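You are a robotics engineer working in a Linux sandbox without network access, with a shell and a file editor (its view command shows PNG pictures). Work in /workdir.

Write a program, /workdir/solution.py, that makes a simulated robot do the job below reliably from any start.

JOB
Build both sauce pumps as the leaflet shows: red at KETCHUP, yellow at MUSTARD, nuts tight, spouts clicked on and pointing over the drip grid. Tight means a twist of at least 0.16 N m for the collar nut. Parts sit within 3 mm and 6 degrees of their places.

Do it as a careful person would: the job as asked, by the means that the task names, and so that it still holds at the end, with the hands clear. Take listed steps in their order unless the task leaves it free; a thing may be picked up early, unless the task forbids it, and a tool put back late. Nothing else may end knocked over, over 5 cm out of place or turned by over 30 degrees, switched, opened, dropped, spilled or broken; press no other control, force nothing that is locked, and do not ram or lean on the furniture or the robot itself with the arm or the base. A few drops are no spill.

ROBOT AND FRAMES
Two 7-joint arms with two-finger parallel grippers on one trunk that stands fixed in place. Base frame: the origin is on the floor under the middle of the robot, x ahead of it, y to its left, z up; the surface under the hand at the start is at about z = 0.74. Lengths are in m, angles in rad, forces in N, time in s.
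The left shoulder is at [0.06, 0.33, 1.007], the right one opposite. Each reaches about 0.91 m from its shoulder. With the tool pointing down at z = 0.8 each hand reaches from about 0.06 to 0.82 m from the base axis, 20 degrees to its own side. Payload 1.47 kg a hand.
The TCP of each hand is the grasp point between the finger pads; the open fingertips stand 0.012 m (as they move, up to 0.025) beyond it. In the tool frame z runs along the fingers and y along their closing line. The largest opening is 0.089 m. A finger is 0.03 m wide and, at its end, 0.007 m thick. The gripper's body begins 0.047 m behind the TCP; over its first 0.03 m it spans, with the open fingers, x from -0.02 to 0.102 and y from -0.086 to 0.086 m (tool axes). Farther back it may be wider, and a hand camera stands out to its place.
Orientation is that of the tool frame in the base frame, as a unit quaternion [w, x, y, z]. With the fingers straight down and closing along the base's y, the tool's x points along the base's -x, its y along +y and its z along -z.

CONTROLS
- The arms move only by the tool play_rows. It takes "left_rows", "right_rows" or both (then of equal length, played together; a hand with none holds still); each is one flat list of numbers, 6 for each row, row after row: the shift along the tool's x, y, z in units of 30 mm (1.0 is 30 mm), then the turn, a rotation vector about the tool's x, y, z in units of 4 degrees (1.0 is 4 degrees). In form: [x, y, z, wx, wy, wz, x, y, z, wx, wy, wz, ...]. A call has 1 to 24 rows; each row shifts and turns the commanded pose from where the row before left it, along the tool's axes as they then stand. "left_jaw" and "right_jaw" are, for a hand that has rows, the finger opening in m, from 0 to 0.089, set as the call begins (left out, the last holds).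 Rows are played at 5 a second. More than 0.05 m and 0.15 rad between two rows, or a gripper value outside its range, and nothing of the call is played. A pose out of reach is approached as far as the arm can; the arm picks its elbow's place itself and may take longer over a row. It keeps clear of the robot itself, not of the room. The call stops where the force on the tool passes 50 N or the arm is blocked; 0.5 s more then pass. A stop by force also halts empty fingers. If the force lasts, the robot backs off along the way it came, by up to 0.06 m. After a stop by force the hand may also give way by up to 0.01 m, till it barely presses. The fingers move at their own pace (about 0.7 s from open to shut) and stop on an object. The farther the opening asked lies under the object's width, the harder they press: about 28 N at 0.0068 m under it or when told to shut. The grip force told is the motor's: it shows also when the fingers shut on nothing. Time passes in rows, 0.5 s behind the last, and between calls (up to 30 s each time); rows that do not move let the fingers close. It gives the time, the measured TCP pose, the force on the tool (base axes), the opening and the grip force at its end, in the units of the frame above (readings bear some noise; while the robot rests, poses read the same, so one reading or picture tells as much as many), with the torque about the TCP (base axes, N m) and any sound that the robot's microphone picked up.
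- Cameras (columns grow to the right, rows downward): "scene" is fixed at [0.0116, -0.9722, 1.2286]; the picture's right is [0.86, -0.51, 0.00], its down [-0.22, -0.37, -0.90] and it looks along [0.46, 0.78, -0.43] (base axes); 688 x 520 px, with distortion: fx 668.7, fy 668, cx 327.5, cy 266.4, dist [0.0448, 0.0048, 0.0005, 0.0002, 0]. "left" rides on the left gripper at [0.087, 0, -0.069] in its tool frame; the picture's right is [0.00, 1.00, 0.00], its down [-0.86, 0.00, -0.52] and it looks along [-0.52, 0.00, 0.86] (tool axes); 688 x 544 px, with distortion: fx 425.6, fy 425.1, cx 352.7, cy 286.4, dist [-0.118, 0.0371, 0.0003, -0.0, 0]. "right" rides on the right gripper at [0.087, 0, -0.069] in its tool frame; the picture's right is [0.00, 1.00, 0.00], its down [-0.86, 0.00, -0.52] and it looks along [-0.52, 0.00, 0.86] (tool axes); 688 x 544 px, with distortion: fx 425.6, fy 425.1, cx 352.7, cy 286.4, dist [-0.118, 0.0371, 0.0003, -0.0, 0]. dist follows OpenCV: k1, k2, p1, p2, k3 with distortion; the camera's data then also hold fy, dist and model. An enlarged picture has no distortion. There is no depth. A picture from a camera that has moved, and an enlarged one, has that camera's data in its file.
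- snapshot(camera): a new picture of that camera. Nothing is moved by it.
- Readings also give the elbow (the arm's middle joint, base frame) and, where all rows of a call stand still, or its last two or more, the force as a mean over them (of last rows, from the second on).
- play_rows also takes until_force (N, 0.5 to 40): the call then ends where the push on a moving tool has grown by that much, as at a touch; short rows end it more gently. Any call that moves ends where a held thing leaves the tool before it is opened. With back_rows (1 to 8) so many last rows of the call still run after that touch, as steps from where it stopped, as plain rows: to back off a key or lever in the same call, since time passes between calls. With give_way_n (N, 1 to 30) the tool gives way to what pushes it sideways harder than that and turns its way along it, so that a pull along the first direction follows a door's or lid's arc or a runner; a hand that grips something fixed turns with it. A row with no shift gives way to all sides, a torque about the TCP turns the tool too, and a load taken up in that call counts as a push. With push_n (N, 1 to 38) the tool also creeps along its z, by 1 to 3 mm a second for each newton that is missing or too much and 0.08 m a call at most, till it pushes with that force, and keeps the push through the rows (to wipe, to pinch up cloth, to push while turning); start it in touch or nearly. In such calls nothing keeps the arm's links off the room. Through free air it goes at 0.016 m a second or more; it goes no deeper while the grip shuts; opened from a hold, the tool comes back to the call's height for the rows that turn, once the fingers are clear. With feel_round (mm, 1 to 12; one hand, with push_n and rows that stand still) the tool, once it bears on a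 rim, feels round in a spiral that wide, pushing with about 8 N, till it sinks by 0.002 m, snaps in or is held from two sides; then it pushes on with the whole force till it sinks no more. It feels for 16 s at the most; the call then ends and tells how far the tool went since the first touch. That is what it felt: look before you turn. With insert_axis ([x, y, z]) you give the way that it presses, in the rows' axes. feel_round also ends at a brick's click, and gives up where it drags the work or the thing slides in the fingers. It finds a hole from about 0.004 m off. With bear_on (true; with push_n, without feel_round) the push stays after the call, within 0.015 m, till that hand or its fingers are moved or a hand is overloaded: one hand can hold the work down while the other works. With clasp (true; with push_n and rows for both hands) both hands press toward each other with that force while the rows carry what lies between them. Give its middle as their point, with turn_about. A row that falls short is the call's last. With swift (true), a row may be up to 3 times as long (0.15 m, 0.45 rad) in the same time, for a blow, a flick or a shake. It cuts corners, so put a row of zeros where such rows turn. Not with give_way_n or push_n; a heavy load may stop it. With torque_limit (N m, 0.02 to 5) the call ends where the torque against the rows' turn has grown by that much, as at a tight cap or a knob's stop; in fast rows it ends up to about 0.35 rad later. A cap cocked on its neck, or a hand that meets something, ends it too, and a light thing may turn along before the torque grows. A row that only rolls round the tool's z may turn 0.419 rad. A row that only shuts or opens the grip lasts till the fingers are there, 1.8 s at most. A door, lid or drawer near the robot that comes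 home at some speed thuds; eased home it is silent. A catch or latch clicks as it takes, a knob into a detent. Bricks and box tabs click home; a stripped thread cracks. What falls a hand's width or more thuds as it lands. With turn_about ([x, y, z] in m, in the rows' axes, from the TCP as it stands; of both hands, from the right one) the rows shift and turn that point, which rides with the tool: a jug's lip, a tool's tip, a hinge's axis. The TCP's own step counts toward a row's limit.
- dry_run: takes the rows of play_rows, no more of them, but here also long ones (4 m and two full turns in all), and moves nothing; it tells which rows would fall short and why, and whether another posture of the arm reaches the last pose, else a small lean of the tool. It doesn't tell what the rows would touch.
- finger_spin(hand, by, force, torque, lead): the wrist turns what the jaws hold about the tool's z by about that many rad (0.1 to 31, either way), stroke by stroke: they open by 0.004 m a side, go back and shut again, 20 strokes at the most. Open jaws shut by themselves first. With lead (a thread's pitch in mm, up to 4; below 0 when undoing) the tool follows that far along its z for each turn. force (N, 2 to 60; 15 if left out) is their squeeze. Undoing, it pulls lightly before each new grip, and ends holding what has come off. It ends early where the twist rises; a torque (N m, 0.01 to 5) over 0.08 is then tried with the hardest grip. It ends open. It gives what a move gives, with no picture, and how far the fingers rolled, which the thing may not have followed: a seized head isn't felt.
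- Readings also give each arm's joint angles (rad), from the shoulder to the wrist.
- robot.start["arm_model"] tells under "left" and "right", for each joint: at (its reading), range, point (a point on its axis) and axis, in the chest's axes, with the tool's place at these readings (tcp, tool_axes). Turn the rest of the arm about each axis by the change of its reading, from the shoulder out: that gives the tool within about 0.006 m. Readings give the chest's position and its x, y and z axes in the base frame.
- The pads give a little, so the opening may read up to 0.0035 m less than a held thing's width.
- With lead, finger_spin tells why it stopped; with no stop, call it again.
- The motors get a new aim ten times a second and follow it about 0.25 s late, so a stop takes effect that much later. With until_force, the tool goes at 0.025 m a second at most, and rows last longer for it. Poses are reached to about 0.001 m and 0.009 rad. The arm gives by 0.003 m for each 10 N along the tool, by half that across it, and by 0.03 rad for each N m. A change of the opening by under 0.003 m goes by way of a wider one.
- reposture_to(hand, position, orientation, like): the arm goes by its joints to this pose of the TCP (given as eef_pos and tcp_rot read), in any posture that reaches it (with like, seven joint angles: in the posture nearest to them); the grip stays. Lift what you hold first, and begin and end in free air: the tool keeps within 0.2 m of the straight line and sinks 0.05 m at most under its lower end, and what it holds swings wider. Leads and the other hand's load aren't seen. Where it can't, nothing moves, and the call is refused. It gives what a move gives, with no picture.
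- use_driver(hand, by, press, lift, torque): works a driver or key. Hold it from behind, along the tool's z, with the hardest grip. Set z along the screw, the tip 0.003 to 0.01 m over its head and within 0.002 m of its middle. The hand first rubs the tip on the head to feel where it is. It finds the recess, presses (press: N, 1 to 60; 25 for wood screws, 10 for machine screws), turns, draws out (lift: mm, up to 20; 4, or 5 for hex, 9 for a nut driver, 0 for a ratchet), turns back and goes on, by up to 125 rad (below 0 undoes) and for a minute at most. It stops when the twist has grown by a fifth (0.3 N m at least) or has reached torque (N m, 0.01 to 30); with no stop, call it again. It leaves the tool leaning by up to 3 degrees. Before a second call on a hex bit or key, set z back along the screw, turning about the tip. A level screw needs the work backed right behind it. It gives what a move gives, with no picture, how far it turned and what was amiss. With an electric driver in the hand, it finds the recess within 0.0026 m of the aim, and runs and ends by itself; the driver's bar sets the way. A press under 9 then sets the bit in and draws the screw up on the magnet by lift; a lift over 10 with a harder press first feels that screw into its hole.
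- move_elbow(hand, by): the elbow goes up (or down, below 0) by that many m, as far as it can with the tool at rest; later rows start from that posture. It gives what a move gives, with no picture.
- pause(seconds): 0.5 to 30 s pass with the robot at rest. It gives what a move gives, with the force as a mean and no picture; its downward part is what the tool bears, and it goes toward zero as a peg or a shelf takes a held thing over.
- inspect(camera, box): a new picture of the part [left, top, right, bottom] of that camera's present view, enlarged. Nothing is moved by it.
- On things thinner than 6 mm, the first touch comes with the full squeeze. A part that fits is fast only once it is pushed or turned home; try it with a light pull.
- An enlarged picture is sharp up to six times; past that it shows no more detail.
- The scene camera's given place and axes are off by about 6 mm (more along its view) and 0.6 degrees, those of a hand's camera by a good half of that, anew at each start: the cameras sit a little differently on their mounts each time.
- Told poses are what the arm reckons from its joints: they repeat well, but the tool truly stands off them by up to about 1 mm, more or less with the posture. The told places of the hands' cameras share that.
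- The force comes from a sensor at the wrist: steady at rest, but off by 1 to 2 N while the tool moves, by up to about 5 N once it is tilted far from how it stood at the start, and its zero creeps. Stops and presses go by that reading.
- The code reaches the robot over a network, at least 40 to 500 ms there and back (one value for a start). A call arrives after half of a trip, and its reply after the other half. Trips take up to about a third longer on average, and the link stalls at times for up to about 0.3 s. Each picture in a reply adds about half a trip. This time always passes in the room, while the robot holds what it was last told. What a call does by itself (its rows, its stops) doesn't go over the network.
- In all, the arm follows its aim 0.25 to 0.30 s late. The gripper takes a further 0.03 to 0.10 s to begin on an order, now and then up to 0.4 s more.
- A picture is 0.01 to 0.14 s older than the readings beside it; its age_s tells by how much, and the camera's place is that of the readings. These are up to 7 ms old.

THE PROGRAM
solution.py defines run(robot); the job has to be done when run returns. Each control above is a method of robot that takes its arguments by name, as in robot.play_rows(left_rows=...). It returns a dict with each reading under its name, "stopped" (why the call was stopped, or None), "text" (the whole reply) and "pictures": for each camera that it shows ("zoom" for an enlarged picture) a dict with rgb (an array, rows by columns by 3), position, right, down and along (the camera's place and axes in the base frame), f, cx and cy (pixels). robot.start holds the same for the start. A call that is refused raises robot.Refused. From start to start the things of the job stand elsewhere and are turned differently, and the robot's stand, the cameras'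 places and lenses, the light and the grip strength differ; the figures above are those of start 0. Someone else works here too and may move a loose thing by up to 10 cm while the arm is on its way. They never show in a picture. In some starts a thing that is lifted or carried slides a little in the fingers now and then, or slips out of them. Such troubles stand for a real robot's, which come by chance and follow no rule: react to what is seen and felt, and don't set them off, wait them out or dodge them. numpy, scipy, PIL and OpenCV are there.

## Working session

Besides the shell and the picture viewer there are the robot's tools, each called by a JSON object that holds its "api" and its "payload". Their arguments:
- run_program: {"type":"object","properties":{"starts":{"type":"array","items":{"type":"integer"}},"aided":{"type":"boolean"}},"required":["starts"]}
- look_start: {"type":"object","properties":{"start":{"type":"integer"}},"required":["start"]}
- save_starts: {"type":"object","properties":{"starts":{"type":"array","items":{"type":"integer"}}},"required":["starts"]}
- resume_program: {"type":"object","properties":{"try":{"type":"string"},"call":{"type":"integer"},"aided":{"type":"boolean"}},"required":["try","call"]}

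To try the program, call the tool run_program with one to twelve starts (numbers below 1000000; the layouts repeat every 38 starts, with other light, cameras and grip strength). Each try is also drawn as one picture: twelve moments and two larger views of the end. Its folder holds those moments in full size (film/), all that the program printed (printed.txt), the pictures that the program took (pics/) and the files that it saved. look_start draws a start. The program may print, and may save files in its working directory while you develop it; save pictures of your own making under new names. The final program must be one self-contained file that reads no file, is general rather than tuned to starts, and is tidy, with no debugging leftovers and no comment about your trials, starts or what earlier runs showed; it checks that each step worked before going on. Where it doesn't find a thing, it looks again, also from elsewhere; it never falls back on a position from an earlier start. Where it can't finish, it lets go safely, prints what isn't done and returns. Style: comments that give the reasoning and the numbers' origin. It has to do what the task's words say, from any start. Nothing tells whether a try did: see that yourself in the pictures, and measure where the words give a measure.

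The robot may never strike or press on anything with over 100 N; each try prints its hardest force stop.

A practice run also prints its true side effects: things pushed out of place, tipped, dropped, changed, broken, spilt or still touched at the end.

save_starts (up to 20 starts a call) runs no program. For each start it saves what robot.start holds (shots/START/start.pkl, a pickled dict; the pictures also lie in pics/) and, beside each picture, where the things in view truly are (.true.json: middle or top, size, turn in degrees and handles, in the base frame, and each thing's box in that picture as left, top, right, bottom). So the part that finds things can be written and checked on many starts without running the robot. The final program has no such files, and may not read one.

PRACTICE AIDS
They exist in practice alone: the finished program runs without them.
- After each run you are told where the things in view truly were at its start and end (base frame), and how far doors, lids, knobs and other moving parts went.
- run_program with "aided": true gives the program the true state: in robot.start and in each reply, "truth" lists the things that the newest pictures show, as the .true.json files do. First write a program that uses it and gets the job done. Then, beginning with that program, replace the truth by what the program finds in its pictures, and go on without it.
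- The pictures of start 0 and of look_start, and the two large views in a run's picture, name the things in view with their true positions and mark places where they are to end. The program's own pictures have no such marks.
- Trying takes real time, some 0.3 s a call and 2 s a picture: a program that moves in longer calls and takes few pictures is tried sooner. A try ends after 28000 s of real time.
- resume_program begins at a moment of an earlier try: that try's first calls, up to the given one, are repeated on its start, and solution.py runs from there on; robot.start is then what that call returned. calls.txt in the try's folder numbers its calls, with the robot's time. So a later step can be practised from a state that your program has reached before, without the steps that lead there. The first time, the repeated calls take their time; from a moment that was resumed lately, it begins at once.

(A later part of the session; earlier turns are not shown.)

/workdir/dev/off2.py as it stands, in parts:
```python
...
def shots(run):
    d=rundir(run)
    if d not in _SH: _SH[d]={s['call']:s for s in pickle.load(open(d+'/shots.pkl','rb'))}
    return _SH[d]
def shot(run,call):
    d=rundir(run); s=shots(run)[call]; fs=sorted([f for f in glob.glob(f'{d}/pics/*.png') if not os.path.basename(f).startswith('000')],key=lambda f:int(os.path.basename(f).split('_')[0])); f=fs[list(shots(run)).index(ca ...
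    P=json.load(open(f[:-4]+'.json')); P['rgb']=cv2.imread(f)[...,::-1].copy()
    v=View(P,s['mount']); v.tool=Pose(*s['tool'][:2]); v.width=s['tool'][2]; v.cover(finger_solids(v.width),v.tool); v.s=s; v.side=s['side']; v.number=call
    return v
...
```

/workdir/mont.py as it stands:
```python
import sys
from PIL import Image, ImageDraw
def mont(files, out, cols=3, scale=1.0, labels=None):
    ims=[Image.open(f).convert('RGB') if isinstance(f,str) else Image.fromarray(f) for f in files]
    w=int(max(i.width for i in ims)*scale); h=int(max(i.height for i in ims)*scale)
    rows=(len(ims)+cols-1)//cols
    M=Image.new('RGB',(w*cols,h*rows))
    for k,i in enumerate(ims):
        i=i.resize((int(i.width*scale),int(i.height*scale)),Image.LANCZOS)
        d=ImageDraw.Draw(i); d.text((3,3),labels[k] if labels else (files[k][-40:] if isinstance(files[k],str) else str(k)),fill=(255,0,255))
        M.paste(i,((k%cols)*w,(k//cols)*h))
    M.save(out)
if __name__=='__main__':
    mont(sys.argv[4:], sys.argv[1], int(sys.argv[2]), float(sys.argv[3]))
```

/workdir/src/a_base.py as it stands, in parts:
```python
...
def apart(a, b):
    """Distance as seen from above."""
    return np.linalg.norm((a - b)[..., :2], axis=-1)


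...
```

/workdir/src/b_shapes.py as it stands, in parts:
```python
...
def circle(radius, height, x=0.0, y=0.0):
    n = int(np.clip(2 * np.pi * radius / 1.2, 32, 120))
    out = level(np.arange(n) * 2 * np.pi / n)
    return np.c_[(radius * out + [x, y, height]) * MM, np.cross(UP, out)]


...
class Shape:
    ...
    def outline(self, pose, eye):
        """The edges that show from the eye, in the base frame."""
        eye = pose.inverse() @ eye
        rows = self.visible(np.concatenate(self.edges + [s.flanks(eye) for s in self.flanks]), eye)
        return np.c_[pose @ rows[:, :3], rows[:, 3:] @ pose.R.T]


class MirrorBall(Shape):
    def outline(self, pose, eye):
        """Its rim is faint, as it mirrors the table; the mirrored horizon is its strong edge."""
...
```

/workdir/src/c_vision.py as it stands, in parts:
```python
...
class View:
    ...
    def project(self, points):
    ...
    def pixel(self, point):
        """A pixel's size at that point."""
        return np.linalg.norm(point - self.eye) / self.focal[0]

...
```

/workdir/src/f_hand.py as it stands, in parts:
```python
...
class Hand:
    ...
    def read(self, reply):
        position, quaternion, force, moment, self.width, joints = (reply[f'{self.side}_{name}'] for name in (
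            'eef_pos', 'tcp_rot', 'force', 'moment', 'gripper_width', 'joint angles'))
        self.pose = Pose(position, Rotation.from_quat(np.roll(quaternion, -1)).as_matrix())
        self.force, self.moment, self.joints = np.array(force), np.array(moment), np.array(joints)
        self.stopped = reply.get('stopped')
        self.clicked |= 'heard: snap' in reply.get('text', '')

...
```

{"api": "run_program", "payload": {"starts": [20,21,22,23,24,25,26,27]}}

```text
start 20: the program ran to its end; ended at 1460 s after 799 calls; force stops 0; side effects: none; picture: runs/037_start20/film.png
truly, at the start (base frame, m): sauce pump stand middle [0.587, -0.144, 0.773], turned -175.0 degrees; drip grid middle [0.498, -0.435, 0.753], turned -90.0 degrees; red sauce jar middle [0.725, 0.215, 0.794], turned -90.0 degrees; pump lid middle [0.725, 0.095, 0.755], turned -90.0 degrees; pump cylinder middle [0.626, 0.345, 0.796], turned -94.0 degrees; valve ball middle [0.514, 0.046, 0.752], turned -23.0 degrees; return spring middle [0.587, 0.268, 0.771], turned -20.0 degrees; red-tipped plunger middle [0.63, 0.182, 0.794], turned -90.0 degrees; portion ring middle [0.738, -0.008, 0.747], turned -158.0 degrees; yellow sauce jar middle [0.725, -0.495, 0.794], turned -90.0 degrees; pump lid middle [0.725, -0.375, 0.755], turned -90.0 degrees; pump cylinder middle [0.655, -0.624, 0.796], turned -144.0 degrees; valve ball middle [0.796, -0.153, 0.748], turned 69.0 degrees; return spring middle [0.786, -0.267, 0.767], turned -173.0 degrees; yellow-tipped plunger middle [0.63, -0.462, 0.794], turned -90.0 degrees; portion ring middle [0.418, -0.403, 0.747], turned -78.0 degrees
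truly, at the end (base frame, m): sauce pump stand middle [0.587, -0.144, 0.773], turned -175.0 degrees; drip grid middle [0.582, -0.086, 0.757], turned 5.0 degrees; red sauce jar middle [0.65, -0.168, 0.798], turned -150.0 degrees; pump lid middle [0.531, -0.179, 0.852], turned -119.0 degrees; pump cylinder middle [0.532, -0.179, 0.827], turned -176.0 degrees; valve ball middle [0.652, -0.168, 0.783], turned 121.0 degrees; return spring middle [0.531, -0.179, 0.804], turned -86.0 degrees; red-tipped plunger middle [0.652, -0.169, 0.882], turned 111.0 degrees; portion ring middle [0.532, -0.179, 0.895], turned -138.0 degrees; yellow sauce jar middle [0.531, -0.179, 0.798], turned -118.0 degrees; pump lid middle [0.651, -0.169, 0.852], turned -80.0 degrees; pump cylinder middle [0.652, -0.168, 0.827], turned 132.0 degrees; valve ball middle [0.532, -0.179, 0.783], turned 51.0 degrees; return spring middle [0.651, -0.168, 0.804], turned 82.0 degrees; yellow-tipped plunger middle [0.532, -0.179, 0.882], turned -98.0 degrees; portion ring middle [0.652, -0.168, 0.895], turned -58.0 degrees
Both pumps are built.

start 21: the program ran to its end; ended at 1662 s after 991 calls; force stops 0; side effects: none; picture: runs/037_start21/film.png
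truly, at the start (base frame, m): sauce pump stand middle [0.59, -0.117, 0.773], turned -93.0 degrees; drip grid middle [0.498, -0.435, 0.753], turned -90.0 degrees; red sauce jar middle [0.725, 0.215, 0.794], turned -90.0 degrees; pump lid middle [0.725, 0.095, 0.755], turned -90.0 degrees; pump cylinder middle [0.828, -0.006, 0.796], turned 120.0 degrees; valve ball middle [0.684, 0.297, 0.748], turned -48.0 degrees; return spring middle [0.44, -0.027, 0.767], turned 32.0 degrees; red-tipped plunger middle [0.63, 0.182, 0.794], turned -90.0 degrees; portion ring middle [0.434, -0.085, 0.747], turned -72.0 degrees; yellow sauce jar middle [0.738, -0.507, 0.794], turned 113.0 degrees; pump lid middle [0.739, -0.378, 0.755], turned -1.0 degrees; pump cylinder middle [0.63, -0.52, 0.8], turned -90.0 degrees; valve ball middle [0.461, -0.29, 0.748], turned 91.0 degrees; return spring middle [0.636, -0.601, 0.767], turned 44.0 degrees; yellow-tipped plunger middle [0.63, -0.462, 0.794], turned -90.0 degrees; portion ring middle [0.727, -0.235, 0.747], turned -166.0 degrees
truly, at the end (base frame, m): sauce pump stand middle [0.59, -0.117, 0.773], turned -93.0 degrees; drip grid middle [0.531, -0.113, 0.757], turned -93.0 degrees; red sauce jar middle [0.625, -0.058, 0.798], turned -157.0 degrees; pump lid middle [0.623, -0.059, 0.852], turned -110.0 degrees; pump cylinder middle [0.623, -0.059, 0.827], turned 88.0 degrees; return spring middle [0.622, -0.059, 0.804], turned -35.0 degrees; red-tipped plunger middle [0.622, -0.06, 0.882], turned -150.0 degrees; portion ring middle [0.622, -0.06, 0.895], turned -75.0 degrees; yellow sauce jar middle [0.619, -0.178, 0.798], turned -134.0 degrees; pump lid middle [0.618, -0.178, 0.852], turned 4.0 degrees; pump cylinder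 middle [0.618, -0.179, 0.827], turned -158.0 degrees; yellow-tipped plunger middle [0.619, -0.179, 0.882], turned -159.0 degrees; portion ring middle [0.618, -0.179, 0.895], turned -169.0 degrees; collar nut middle [0.623, -0.059, 0.879], turned -90.0 degrees; red spout middle [0.587, -0.057, 0.935], turned -95.0 degrees; collar nut middle [0.618, -0.179, 0.879], turned -107.0 degrees
grid of the red pump: the fingers met something at the grid
Both pumps are built.

start 22: the program ran to its end; ended at 1744 s after 1232 calls; force stops 0; side effects: none; picture: runs/037_start22/film.png
truly, at the start (base frame, m): sauce pump stand middle [0.646, -0.201, 0.773], turned -92.0 degrees; drip grid middle [0.498, -0.485, 0.753], turned -90.0 degrees; red sauce jar middle [0.729, 0.174, 0.794], turned -90.0 degrees; pump lid middle [0.73, 0.054, 0.755], turned -90.0 degrees; pump cylinder middle [0.788, -0.063, 0.796], turned -63.0 degrees; return spring middle [0.507, -0.033, 0.767], turned -3.0 degrees; red-tipped plunger middle [0.634, 0.141, 0.794], turned -90.0 degrees; portion ring middle [0.48, 0.134, 0.751], turned 125.0 degrees; yellow sauce jar middle [0.725, -0.545, 0.794], turned -90.0 degrees; pump lid middle [0.725, -0.425, 0.755], turned -90.0 degrees; pump cylinder middle [0.81, -0.51, 0.796], turned 87.0 degrees; valve ball middle [0.442, -0.45, 0.748], turned 59.0 degrees; return spring middle [0.446, -0.304, 0.767], turned 97.0 degrees; yellow-tipped plunger middle [0.63, -0.512, 0.794], turned -90.0 degrees; portion ring middle [0.532, -0.683, 0.747], turned 118.0 degrees; collar nut middle [0.509, 0.267, 0.749], turned -43.0 degrees
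truly, at the end (base frame, m): sauce pump stand middle [0.646, -0.201, 0.773], turned -92.0 degrees; drip grid middle [0.587, -0.199, 0.757], turned -92.0 degrees; red sauce jar middle [0.678, -0.141, 0.798], turned -137.0 degrees; pump lid middle [0.678, -0.142, 0.852], turned -105.0 degrees; pump cylinder middle [0.674, -0.262, 0.827], turned -64.0 degrees; valve ball middle [0.79, -0.118, 0.748], turned -47.0 degrees; return spring middle [0.507, -0.033, 0.767], turned -3.0 degrees; red-tipped plunger middle [0.634, 0.141, 0.794], turned -90.0 degrees; portion ring middle [0.48, 0.134, 0.751], turned 125.0 degrees; yellow sauce jar middle [0.674, -0.262, 0.798], turned 14.0 degrees; pump lid middle [0.674, -0.262, 0.852], turned -61.0 degrees; pump cylinder middle [0.678, -0.142, 0.827], turned 117.0 degrees; return spring middle [0.446, -0.304, 0.767], turned 97.0 degrees; yellow-tipped plunger middle [0.63, -0.512, 0.794], turned -90.0 degrees; portion ring middle [0.532, -0.683, 0.747], turned 118.0 degrees; collar nut middle [0.509, 0.267, 0.749], turned -43.0 degrees
ball of the yellow pump: no ball stands ready
ball of the yellow pump: no hand can move the ball
ball of the yellow pump: no hand can move the ball
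Stopped: gave up on the ball of the yellow pump.  Not done: ball (yellow pump), spring (red pump), spring (yellow pump), plunger (red pump), plunger (yellow pump), nut (red pump), tight nut (red pump), nut (yellow pump), tight nut (yellow pump), ring (red pump), ring (yellow pump), spout (red pump), spout (yellow pump).

start 23: the program ran to its end; ended at 1520 s after 823 calls; force stops 0; side effects: none; picture: runs/037_start23/film.png
truly, at the start (base frame, m): sauce pump stand middle [0.531, -0.071, 0.773], turned 94.0 degrees; drip grid middle [0.298, -0.385, 0.753], turned -90.0 degrees; red sauce jar middle [0.525, 0.265, 0.794], turned -90.0 degrees; pump lid middle [0.525, 0.145, 0.755], turned -90.0 degrees; pump cylinder middle [0.296, -0.004, 0.796], turned 96.0 degrees; valve ball middle [0.246, -0.007, 0.748], turned -161.0 degrees; return spring middle [0.302, 0.143, 0.771], turned 60.0 degrees; red-tipped plunger middle [0.43, 0.232, 0.794], turned -90.0 degrees; portion ring middle [0.415, 0.362, 0.747], turned -98.0 degrees; yellow sauce jar middle [0.525, -0.445, 0.794], turned -90.0 degrees; pump lid middle [0.525, -0.325, 0.755], turned -90.0 degrees; pump cylinder middle [0.333, -0.533, 0.796], turned -174.0 degrees; valve ball middle [0.621, -0.321, 0.748], turned 164.0 degrees; return spring middle [0.296, -0.065, 0.767], turned -85.0 degrees; yellow-tipped plunger middle [0.43, -0.412, 0.794], turned -90.0 degrees; portion ring middle [0.435, -0.527, 0.747], turned 75.0 degrees
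truly, at the end (base frame, m): sauce pump stand middle [0.531, -0.071, 0.773], turned 94.0 degrees; drip grid middle [0.59, -0.067, 0.757], turned -86.0 degrees; red sauce jar middle [0.507, -0.132, 0.798], turned -137.0 degrees; pump lid middle [0.508, -0.132, 0.852], turned -123.0 degrees; pump cylinder middle [0.507, -0.132, 0.827], turned -43.0 degrees; red-tipped plunger middle [0.507, -0.132, 0.882], turned 132.0 degrees; portion ring middle [0.498, -0.013, 0.895], turned 125.0 degrees; yellow sauce jar middle [0.498, -0.012, 0.798], turned -46.0 degrees; pump lid middle [0.498, -0.012, 0.852], turned -60.0 degrees; pump cylinder middle [0.498, -0.013, 0.827], turned -151.0 degrees; valve ball middle [0.507, -0.132, 0.783], turned 90.0 degrees; yellow-tipped plunger middle [0.497, -0.013, 0.882], turned -86.0 degrees; portion ring middle [0.507, -0.132, 0.895], turned -176.0 degrees; collar nut middle [0.498, -0.013, 0.879], turned -171.0 degrees; red spout middle [0.542, -0.13, 0.935], turned 94.0 degrees; collar nut middle [0.507, -0.132, 0.879], turned 134.0 degrees
Both pumps are built.

start 24: the program ran to its end; ended at 2503 s after 1378 calls; force stops 0; side effects: none; picture: runs/037_start24/film.png
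truly, at the start (base frame, m): sauce pump stand middle [0.581, -0.062, 0.773], turned 177.0 degrees; drip grid middle [0.398, -0.385, 0.753], turned -90.0 degrees; red sauce jar middle [0.622, 0.254, 0.794], turned -90.0 degrees; pump lid middle [0.622, 0.134, 0.755], turned -90.0 degrees; pump cylinder middle [0.378, 0.211, 0.8], turned 137.0 degrees; valve ball middle [0.389, 0.351, 0.748], turned -154.0 degrees; return spring middle [0.672, 0.405, 0.767], turned -124.0 degrees; red-tipped plunger middle [0.527, 0.22, 0.794], turned -90.0 degrees; portion ring middle [0.375, 0.131, 0.751], turned -78.0 degrees; yellow sauce jar middle [0.625, -0.445, 0.794], turned -90.0 degrees; pump lid middle [0.625, -0.325, 0.755], turned -90.0 degrees; pump cylinder middle [0.84, -0.471, 0.796], turned 111.0 degrees; valve ball middle [0.691, -0.233, 0.748], turned -10.0 degrees; return spring middle [0.446, -0.233, 0.767], turned 33.0 degrees; yellow-tipped plunger middle [0.53, -0.412, 0.794], turned -90.0 degrees; portion ring middle [0.521, -0.23, 0.747], turned -151.0 degrees
truly, at the end (base frame, m): sauce pump stand middle [0.581, -0.062, 0.773], turned 177.0 degrees; drip grid middle [0.585, -0.004, 0.757], turned -3.0 degrees; red sauce jar middle [0.641, -0.095, 0.798], turned -53.0 degrees; pump lid middle [0.522, -0.088, 0.852], turned -124.0 degrees; pump cylinder middle [0.521, -0.089, 0.827], turned -45.0 degrees; red-tipped plunger middle [0.641, -0.095, 0.882], turned -50.0 degrees; portion ring middle [0.521, -0.088, 0.895], turned -127.0 degrees; yellow sauce jar middle [0.521, -0.088, 0.798], turned -55.0 degrees; pump lid middle [0.641, -0.094, 0.852], turned -71.0 degrees; pump cylinder middle [0.641, -0.095, 0.827], turned -112.0 degrees; yellow-tipped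 plunger middle [0.521, -0.089, 0.882], turned 164.0 degrees; portion ring middle [0.641, -0.095, 0.895], turned -34.0 degrees; collar nut middle [0.521, -0.089, 0.879], turned 82.0 degrees; red spout middle [0.643, -0.059, 0.935], turned 177.0 degrees; collar nut middle [0.641, -0.095, 0.879], turned 136.0 degrees; yellow spout middle [0.522, -0.053, 0.935], turned 177.0 degrees
lid of the yellow pump: the lid slipped out of the fingers
plunger of the red pump: the red plunger does not go in
plunger of the red pump: the red plunger is not where it was seen
ring of the red pump: the ring does not go in
Both pumps are built.

start 25: the program ran to its end; ended at 2080 s after 1062 calls; force stops 0; side effects: none; picture: runs/037_start25/film.png
truly, at the start (base frame, m): sauce pump stand middle [0.633, -0.051, 0.773], turned -14.0 degrees; drip grid middle [0.498, -0.335, 0.753], turned -90.0 degrees; red sauce jar middle [0.751, 0.373, 0.794], turned -127.0 degrees; pump lid middle [0.731, 0.237, 0.755], turned -93.0 degrees; pump cylinder middle [0.495, 0.236, 0.8], turned -93.0 degrees; valve ball middle [0.456, 0.063, 0.748], turned 78.0 degrees; return spring middle [0.815, 0.04, 0.767], turned 97.0 degrees; red-tipped plunger middle [0.64, 0.329, 0.794], turned -93.0 degrees; portion ring middle [0.597, 0.374, 0.751], turned 44.0 degrees; yellow sauce jar middle [0.725, -0.395, 0.794], turned -90.0 degrees; pump lid middle [0.725, -0.275, 0.755], turned -90.0 degrees; pump cylinder middle [0.684, -0.483, 0.796], turned 72.0 degrees; valve ball middle [0.603, -0.313, 0.752], turned -170.0 degrees; return spring middle [0.458, -0.124, 0.767], turned -71.0 degrees; yellow-tipped plunger middle [0.63, -0.362, 0.794], turned -90.0 degrees;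 portion ring middle [0.435, -0.23, 0.747], turned -89.0 degrees
truly, at the end (base frame, m): sauce pump stand middle [0.634, -0.051, 0.773], turned -14.0 degrees; drip grid middle [0.619, -0.11, 0.757], turned -14.0 degrees; red sauce jar middle [0.584, -0.007, 0.798], turned 125.0 degrees; pump lid middle [0.584, -0.007, 0.852], turned -108.0 degrees; pump cylinder middle [0.7, -0.036, 0.827], turned -97.0 degrees; red-tipped plunger middle [0.584, -0.006, 0.882], turned -166.0 degrees; portion ring middle [0.584, -0.007, 0.895], turned 15.0 degrees; yellow sauce jar middle [0.7, -0.036, 0.798], turned -10.0 degrees; pump lid middle [0.7, -0.036, 0.852], turned -88.0 degrees; pump cylinder middle [0.584, -0.007, 0.827], turned 75.0 degrees; yellow-tipped plunger middle [0.699, -0.036, 0.882], turned -51.0 degrees; portion ring middle [0.7, -0.036, 0.895], turned 93.0 degrees; collar nut middle [0.584, -0.007, 0.879], turned -170.0 degrees; red spout middle [0.575, -0.041, 0.935], turned -15.0 degrees; collar nut middle [0.7, -0.036, 0.879], turned -110.0 degrees; yellow spout middle [0.691, -0.071, 0.935], turned -14.0 degrees
tight nut of the yellow pump: the nut does not come tight
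spout of the yellow pump: the yellow spout is not where it was seen
Both pumps are built.

start 26: the program ran to its end; ended at 1433 s after 871 calls; force stops 2, the hardest at 50 N; side effects: none; picture: runs/037_start26/film.png
truly, at the start (base frame, m): sauce pump stand middle [0.699, -0.21, 0.773], turned -94.0 degrees; drip grid middle [0.498, -0.485, 0.753], turned -90.0 degrees; red sauce jar middle [0.716, 0.131, 0.794], turned -95.0 degrees; pump lid middle [0.707, 0.012, 0.755], turned -95.0 degrees; pump cylinder middle [0.491, 0.151, 0.8], turned -145.0 degrees; valve ball middle [0.739, 0.261, 0.748], turned -19.0 degrees; return spring middle [0.822, 0.015, 0.767], turned 104.0 degrees; red-tipped plunger middle [0.619, 0.106, 0.794], turned -95.0 degrees; portion ring middle [0.45, -0.117, 0.747], turned 41.0 degrees; yellow sauce jar middle [0.725, -0.545, 0.794], turned -90.0 degrees; pump lid middle [0.725, -0.425, 0.755], turned -90.0 degrees; pump cylinder middle [0.501, -0.209, 0.796], turned 119.0 degrees; valve ball middle [0.419, -0.433, 0.748], turned 40.0 degrees; return spring middle [0.599, -0.55, 0.771], turned 177.0 degrees; yellow-tipped plunger middle [0.63, -0.512, 0.794], turned -90.0 degrees; portion ring middle [0.534, -0.114, 0.747], turned -70.0 degrees
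truly, at the end (base frame, m): sauce pump stand middle [0.699, -0.21, 0.773], turned -94.0 degrees; drip grid middle [0.64, -0.205, 0.757], turned -94.0 degrees; red sauce jar middle [0.735, -0.152, 0.798], turned 162.0 degrees; pump lid middle [0.735, -0.151, 0.852], turned -121.0 degrees; pump cylinder middle [0.725, -0.272, 0.827], turned 136.0 degrees; valve ball middle [0.734, -0.15, 0.783], turned -163.0 degrees; return spring middle [0.734, -0.15, 0.804], turned -24.0 degrees; red-tipped plunger middle [0.735, -0.15, 0.882], turned 121.0 degrees; yellow sauce jar middle [0.726, -0.272, 0.798], turned -114.0 degrees; pump lid middle [0.726, -0.272, 0.852], turned -68.0 degrees; pump cylinder middle [0.734, -0.15, 0.827], turned 6.0 degrees; yellow-tipped plunger middle [0.725, -0.273, 0.882], turned -108.0 degrees; portion ring middle [0.725, -0.273, 0.895], turned -90.0 degrees; collar nut middle [0.734, -0.15, 0.879], turned 142.0 degrees; red spout middle [0.699, -0.148, 0.935], turned -94.0 degrees; collar nut middle [0.725, -0.272, 0.879], turned -178.0 degrees
Both pumps are built.

start 27: the program ran to its end; ended at 2210 s after 1210 calls; force stops 0; side effects: none; picture: runs/037_start27/film.png
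truly, at the start (base frame, m): sauce pump stand middle [0.713, -0.163, 0.773], turned -90.0 degrees; drip grid middle [0.491, -0.457, 0.753], turned -94.0 degrees; red sauce jar middle [0.717, 0.199, 0.794], turned -85.0 degrees; pump lid middle [0.729, 0.08, 0.755], turned -85.0 degrees; pump cylinder middle [0.687, 0.322, 0.796], turned 35.0 degrees; valve ball middle [0.452, -0.112, 0.748], turned 15.0 degrees; return spring middle [0.458, 0.197, 0.771], turned 135.0 degrees; red-tipped plunger middle [0.626, 0.157, 0.794], turned -85.0 degrees; portion ring middle [0.655, 0.033, 0.751], turned 125.0 degrees; yellow sauce jar middle [0.725, -0.495, 0.794], turned -90.0 degrees; pump lid middle [0.725, -0.375, 0.755], turned -90.0 degrees; pump cylinder middle [0.431, -0.322, 0.796], turned 72.0 degrees; valve ball middle [0.502, -0.24, 0.748], turned 167.0 degrees; return spring middle [0.445, -0.233, 0.767], turned 121.0 degrees; yellow-tipped plunger middle [0.63, -0.462, 0.794], turned -90.0 degrees; portion ring middle [0.859, -0.462, 0.747], turned 16.0 degrees
truly, at the end (base frame, m): sauce pump stand middle [0.713, -0.163, 0.773], turned -90.0 degrees; drip grid middle [0.655, -0.163, 0.757], turned -90.0 degrees; red sauce jar middle [0.744, -0.103, 0.798], turned -54.0 degrees; pump lid middle [0.744, -0.103, 0.852], turned -99.0 degrees; pump cylinder middle [0.744, -0.104, 0.827], turned 10.0 degrees; red-tipped plunger middle [0.626, 0.157, 0.794], turned -85.0 degrees; portion ring middle [0.655, 0.033, 0.751], turned 125.0 degrees; yellow sauce jar middle [0.743, -0.224, 0.798], turned -45.0 degrees; pump lid middle [0.743, -0.225, 0.852], turned -75.0 degrees; pump cylinder middle [0.743, -0.225, 0.827], turned 85.0 degrees; yellow-tipped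 plunger middle [0.63, -0.462, 0.794], turned -90.0 degrees; portion ring middle [0.859, -0.462, 0.747], turned 16.0 degrees; collar nut middle [0.601, 0.327, 0.749], turned -119.0 degrees; red spout middle [0.569, 0.067, 0.759], turned 5.0 degrees; collar nut middle [0.603, -0.641, 0.749], turned 135.0 degrees; yellow spout middle [0.565, -0.377, 0.759], turned -180.0 degrees
spring of the yellow pump: the spring is not on its seat
spring of the yellow pump: the fingers did not close on the spring
spring of the yellow pump: the fingers did not close on the spring
spring of the yellow pump: the fingers did not close on the spring
spring of the yellow pump: the fingers did not close on the spring
spring of the yellow pump: the fingers did not close on the spring
spring of the yellow pump: no spring stands ready
Stopped: gave up on the spring of the yellow pump.  Not done: spring (yellow pump), plunger (red pump), plunger (yellow pump), nut (red pump), tight nut (red pump), nut (yellow pump), tight nut (yellow pump), ring (red pump), ring (yellow pump), spout (red pump), spout (yellow pump).
```

```bash
cd /workdir; echo "=== 22"; grep -E "STEP|SETBACK|SEARCH|suspects|examined|rescue|release|forgot|RELAY|END|Traceback|found|leaflet| ball " runs/037_start22/log.txt | cut -c1-170 | head -120
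```

```text
=== 22
leaflet 87 64 [915.5 -246.1 740.0 y8.2 t0.0] 1.76 [[11.0, 11.0, 77.0, 80.0], [-88.0, -79.0, 117.0, 129.0], [20.0, 20.0, 135.0, 138.0]]
leaflet 161 107 [901.6 -146.8 740.0 y7.8 t0.0] 1.74 [[8.0, 9.0, 76.0, 79.0], [-188.0, -175.0, 175.0, 634.0], [20.0, 21.0, 132.0, 138.0]]
leaflet 165 109 [900.5 -144.8 740.0 y8.1 t0.0] 1.73 [[8.0, 9.0, 76.0, 80.0], [-191.0, -177.0, 173.0, 631.0], [20.0, 21.0, 132.0, 138.0]]
found tray [620.2 -485.1 740.0 y-89.9 t0.0] 
found tray [627.7 114.4 740.0 y-89.6 t0.0] 
found stand [646.1 -201.1 740.0 y-91.9 t0.0] 
found grid [498.1 -485.2 744.0 y90.1 t0.0] 
found yellow jar [725.4 -545.0 744.0 y-0.0 t0.0] 
found red jar [729.2 174.8 744.0 y0.0 t0.0] 
   ball 0.75/0.67 0.49/0.50 0.41/0.47 0.47/0.38
found lid [730.0 54.8 744.0 y-0.0 t0.0] 
found lid [725.3 -425.0 744.0 y-0.0 t0.0] 
found red spout [510.9 55.3 744.0 y17.4 t0.0] 
found yellow spout [565.1 -463.2 744.0 y90.1 t0.0] 
found nut [565.0 -569.9 744.0 y0.0 t0.0] 
found nut [508.8 267.2 740.0 y0.0 t0.0] 
found red plunger [634.4 141.3 744.0 y0.0 t0.0] 
found yellow plunger [630.1 -511.8 744.0 y0.0 t0.0] 
found ring [532.3 -683.1 740.0 y0.0 t0.0] 
found ring [480.5 134.2 744.0 y-0.0 t0.0] 
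found cylinder [810.1 -509.9 740.0 y0.0 t0.0] 
found cylinder [788.1 -63.4 740.0 y-0.0 t0.0] 
found spring [446.3 -305.1 740.0 y-0.0 t0.0] 
found spring [508.0 -32.6 740.0 y-0.0 t0.0] 
found ball [441.4 -450.1 740.0 y-10.9 t0.0] 
   ball 0.49/0.50 0.41/0.47 0.47/0.38 0.51/0.33 0.49/0.32
found ball [786.6 -119.1 740.0 y0.1 t0.0] 
found ball [455.3 -312.8 740.0 y1.6 t0.0] 
found ball [933.2 -352.8 740.0 y-3.3 t0.0] 
  examined ball c90 0.21 ball [785.6 -117.1 740.0 y0.0 t0.0] 1.00 
  examined ball c103 -0.24 ball [496.9 -351.4 740.0 y0.0 t0.0] 1.00 
  examined ball c115 0.11 ball [962.9 -333.9 740.0 y0.0 t0.0] 1.00 
  suspects ball 0.32 [805.0, -507.0, 853.0] 0.32 [263.0, -18.0, 746.0] 0.31 [259.0, -454.0, 747.0] 0.30 [265.0, 377.0, 745.0] 0.27 [786.0, -120.0, 748.0]
  examined ball c127 0.06 ball [795.8 -463.9 740.0 y0.0 t0.0] 1.00 
  examined ball c133 0.00
  examined ball c139 0.00
  examined ball c139 0.00
SEARCH [142, 145, 148, 151, 154, 157, 160, 163, 167, 170, 173, 176, 179, 182, 185, 188] 16
   ball 0.61/0.48 0.58/0.41 0.43/0.48 0.46/0.39 0.54/0.31
found ball [790.8 -121.6 740.0 y-2.2 t0.0] 
found ball [676.8 594.4 740.0 y3.3 t0.0] 
found ball [945.3 -382.3 740.0 y-4.3 t0.0] 
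  examined ball c200 0.23 ball [786.7 -117.1 740.0 y0.0 t0.0] 1.00 
  examined ball c214 0.08 ball [689.9 599.8 740.0 y0.0 t0.0] 1.00 
  examined ball c227 0.08 ball [941.0 -372.1 740.0 y0.0 t0.0] 1.00 
  suspects ball
   ball 0.47/0.52 0.61/0.37 0.58/0.37 0.35/0.44 0.44/0.34
found ball [785.8 -117.8 740.0 y0.4 t0.0] 
found ball [516.9 -41.1 740.0 y4.6 t0.0] 
found ball [453.8 -296.0 740.0 y4.0 t0.0] 
  examined ball c251 0.21 ball [791.4 -117.7 740.0 y0.0 t0.0] 1.00 
  examined ball c263 0.18 ball [491.0 -28.4 740.0 y0.0 t0.0] 1.00 
  examined ball c275 -0.25 ball [493.1 -270.8 740.0 y0.0 t0.0] 1.00 
  suspects ball 0.30 [789.0, -115.0, 744.0] 0.24 [561.0, -312.0, 750.0] 0.19 [706.0, 18.0, 751.0] 0.18 [719.0, -402.0, 765.0] 0.17 [559.0, -279.0, 753.0]
  examined ball c287 0.18 ball [793.3 -117.5 740.0 y0.0 t0.0] 1.00 
  examined ball c299 0.16 ball [562.0 -277.1 740.0 y0.0 t0.0] 1.00 
  examined ball c312 0.10 ball [708.6 19.8 744.0 y0.0 t0.0] 1.00 
  examined ball c324 0.11 ball [719.1 -383.8 744.0 y0.0 t0.0] 1.00 
   ball 0.47/0.59 0.51/0.32 0.47/0.35 0.53/0.27 0.44/0.34
found ball [786.4 -119.0 740.0 y-4.3 t0.0] 
found ball [509.5 -49.4 740.0 y4.2 t0.0] 
found ball [766.3 -20.5 740.0 y3.3 t0.0] 
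  examined ball c381 0.20 ball [791.5 -116.5 740.0 y0.0 t0.0] 1.00 
  examined ball c393 0.08 ball [505.4 -49.9 751.8 y0.0 t0.0] 1.00 
  examined ball c405 0.10 ball [755.4 20.8 744.0 y0.0 t0.0] 1.00 
  suspects ball 0.37 [788.0, -117.0, 745.0] 0.29 [804.0, -512.0, 860.0] 0.16 [282.0, -384.0, 750.0] 0.11 [801.0, 8.0, 747.0] 0.11 [285.0, -47.0, 747.0]
  examined ball c417 0.25 ball [790.9 -119.6 740.0 y0.0 t0.0] 1.00 
  examined ball c429 0.09 ball [799.9 -541.2 740.0 y0.0 t0.0] 1.00 
  examined ball c435 0.01 ball [298.6 -352.1 740.0 y0.0 t0.0] 1.00 
  examined ball c447 0.11 ball [755.3 19.8 744.0 y0.0 t0.0] 1.00 
   ball 0.44/0.59 0.41/0.50 0.41/0.50 0.57/0.27 0.52/0.27
found ball [511.3 291.7 740.0 y-0.5 t0.0] 
found ball [526.2 248.8 740.0 y2.1 t0.0] 
found ball [492.3 -22.8 740.0 y-3.5 t0.0] 
  examined ball c505 0.04 ball [480.8 253.3 740.0 y0.0 t0.0] 1.00 
  examined ball c517 0.05 ball [539.3 278.0 740.0 y0.0 t0.0] 1.00 
  examined ball c529 0.14 ball [508.8 -50.6 740.0 y0.0 t0.0] 1.00 
  suspects ball 0.27 [875.0, 605.0, 750.0] 0.20 [258.0, 431.0, 752.0] 0.19 [605.0, 603.0, 746.0] 0.17 [257.0, 219.0, 751.0] 0.15 [242.0, 430.0, 747.0]
  examined ball c541 0.07 ball [861.1 604.2 740.0 y0.0 t0.0] 1.00 
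  examined ball c547 0.00
  examined ball c559 0.07 ball [603.9 603.2 740.0 y0.0 t0.0] 1.00 
  examined ball c565 0.00
STEP grid red c565 cpu 112 wall 957
STEP jar red c593 cpu 115 wall 1019
STEP jar yellow c641 cpu 121 wall 1141
STEP lid red c668 cpu 123 wall 1190
STEP lid yellow c714 cpu 126 wall 1270
STEP cylinder red c741 cpu 128 wall 1306
STEP cylinder yellow c778 cpu 132 wall 1395
STEP ball red c811 cpu 136 wall 1466
ROUTE ball [441.2 -450.4 740.0 y-18.6 t0.0] right [-12.0 0.0 27.4 y0.0 t0.0] cost 1.76 opening 0.028
  measure ball c818 share 0.70 mirror [442.4 -450.7 740.0 y-18.6 t0.0] moved [ 1.1 -0.3 -0. ] 
STEP ball yellow c836 cpu 138 wall 1505
SETBACK no ball stands ready
SEARCH [840, 843, 846, 849, 852, 855, 858, 861, 866, 869, 872, 875, 878, 881, 884, 887] 16
   ball 0.54/0.59 0.58/0.36 0.53/0.38 0.58/0.31 0.54/0.31
found ball [786.7 -116.7 740.0 y-0.2 t0.0] 
found ball [677.9 593.5 740.0 y2.5 t0.0] 
found ball [933.2 -355.9 740.0 y-0.5 t0.0] 
  examined ball c901 0.04 ball [747.9 -88.3 740.0 y0.0 t0.0] 1.00 
  examined ball c913 0.07 ball [689.2 599.7 740.0 y0.0 t0.0] 1.00 
  examined ball c926 0.12 ball [944.7 -357.7 740.0 y0.0 t0.0] 1.00 
  suspects ball 0.19 [676.0, -276.0, 860.0] 0.16 [662.0, -261.0, 858.0] 0.13 [679.0, -165.0, 855.0]
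  examined ball c938 0.14 ball [675.0 -276.1 851.0 y0.0 t0.0] 1.00 
  examined ball c950 0.18 ball [677.4 -275.2 851.0 y0.0 t0.0] 1.00 
  examined ball c962 0.15 ball [695.3 -140.8 855.6 y0.0 t0.0] 1.00 
   ball 0.65/0.35 0.39/0.41 0.50/0.30 0.46/0.29 0.41/0.31
found ball [521.1 -22.1 740.0 y-4.3 t0.0] 
found ball [680.5 -21.0 740.0 y2.7 t0.0] 
  examined ball c986 0.14 ball [488.0 -25.7 740.0 y0.0 t0.0] 1.00 
  examined ball c998 0.04 ball [723.4 -24.3 745.7 y0.0 t0.0] 1.00 
  suspects ball 0.28 [460.0, -300.0, 748.0] 0.23 [566.0, -84.0, 744.0] 0.23 [788.0, -117.0, 746.0]
  examined ball c1010 0.22 ball [451.5 -292.2 740.0 y0.0 t0.0] 1.00 
  examined ball c1022 0.08 ball [602.0 -105.0 748.0 y0.0 t0.0] 1.00 
  examined ball c1037 0.56 ball [790.7 -118.3 740.0 y0.0 t0.0] 1.00 
SETBACK no hand can move the ball
SEARCH [1040, 1043, 1046, 1049, 1052, 1055, 1058, 1061, 1065, 1068, 1071, 1074, 1077, 1080, 1083, 1086] 16
   ball 0.65/0.64 0.68/0.40 0.50/0.35 0.39/0.46 0.43/0.41
found ball [788.1 -117.9 740.0 y-0.2 t0.0] 
found ball [933.1 -365.3 740.0 y3.2 t0.0] 
```

View /workdir/runs/037_start22/film.png

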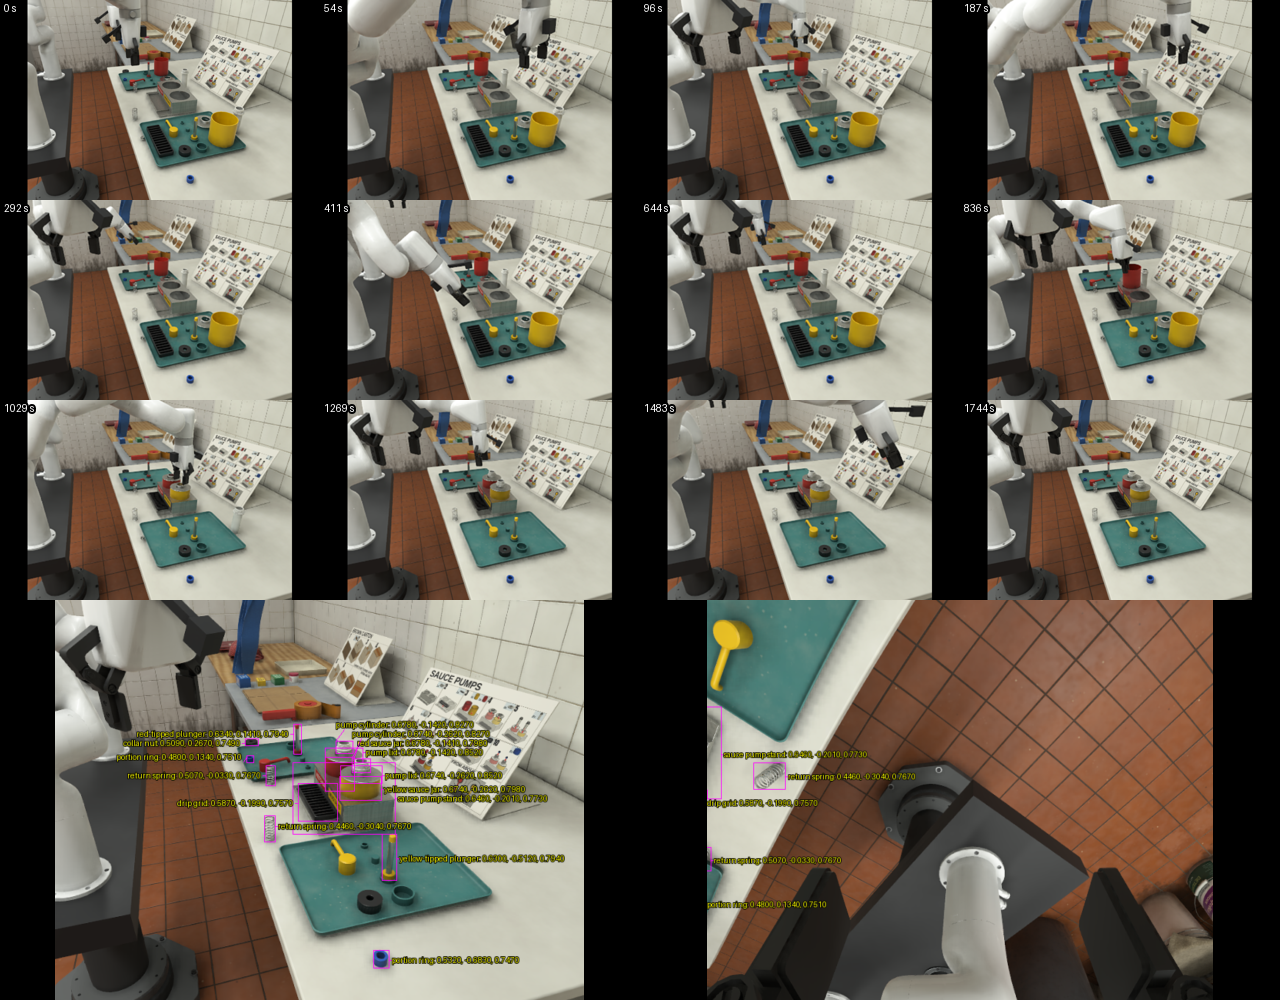

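```bash
cd /workdir; cat > dev/t35.py <<'E'
exec(open('/workdir/dev/off2.py').read())
def crop(v,point,half,n=150,items=()):
    c=v.project(point); r=half/v.pixel(point); M=np.array([[n/(2*r),0,n/2-c[0]*n/(2*r)],[0,n/(2*r),n/2-c[1]*n/(2*r)]])
    im=cv2.warpAffine(v.rgb,M,(n,n),flags=cv2.INTER_CUBIC)
    for shape,pose in items:
        for u,w in v.project(shape.outline(pose,v.eye)[::2,:3])@M[:,:2].T+M[:,2]: cv2.circle(im,(int(u),int(w)),0,(255,0,255),-1)
    return im
def groups(run,kind):
    out=[]
    for c,s in shots(run).items():
        if s.get('what')=='examine' and s['kind']==kind:
            if out and np.allclose(out[-1][0]['place'],s['place']) and c-out[-1][-1]['call']<7: out[-1].append(s)
            else: out.append([s])
    return out
def sheet(ims,cols):
    ims=list(ims)
    while len(ims)%cols: ims.append(ims[0]*0)
    cv2.imwrite('v/a.png',np.vstack([np.hstack(ims[i:i+cols]) for i in range(0,len(ims),cols)])[...,::-1])
if __name__=='__main__':
    ims=[]
    for run,p in (('037_start22',(0.790,-0.118,0.748)),('036_start3',(0.753,0.008,0.748))):
        for g in groups(run,'ball'):
            if apart(g[0]['place'],np.array(p))<0.02 and len(ims)<32:
                row=[crop(shot(run,s['call']),np.array(p),0.02,160) for s in g]; ims+=row+[row[0]*0]*(4-len(row)); print(run,[s['call'] for s in g])
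    sheet(ims,8)
E
python3 dev/t35.py
```

```text
037_start22 [81, 84, 87, 90]
037_start22 [191, 194, 197, 200]
037_start22 [242, 245, 248, 251]
037_start22 [278, 281, 284, 287]
037_start22 [372, 375, 378, 381]
037_start22 [408, 411, 414, 417]
037_start22 [890, 893, 896, 901]
037_start22 [1026, 1029, 1032, 1037]
```

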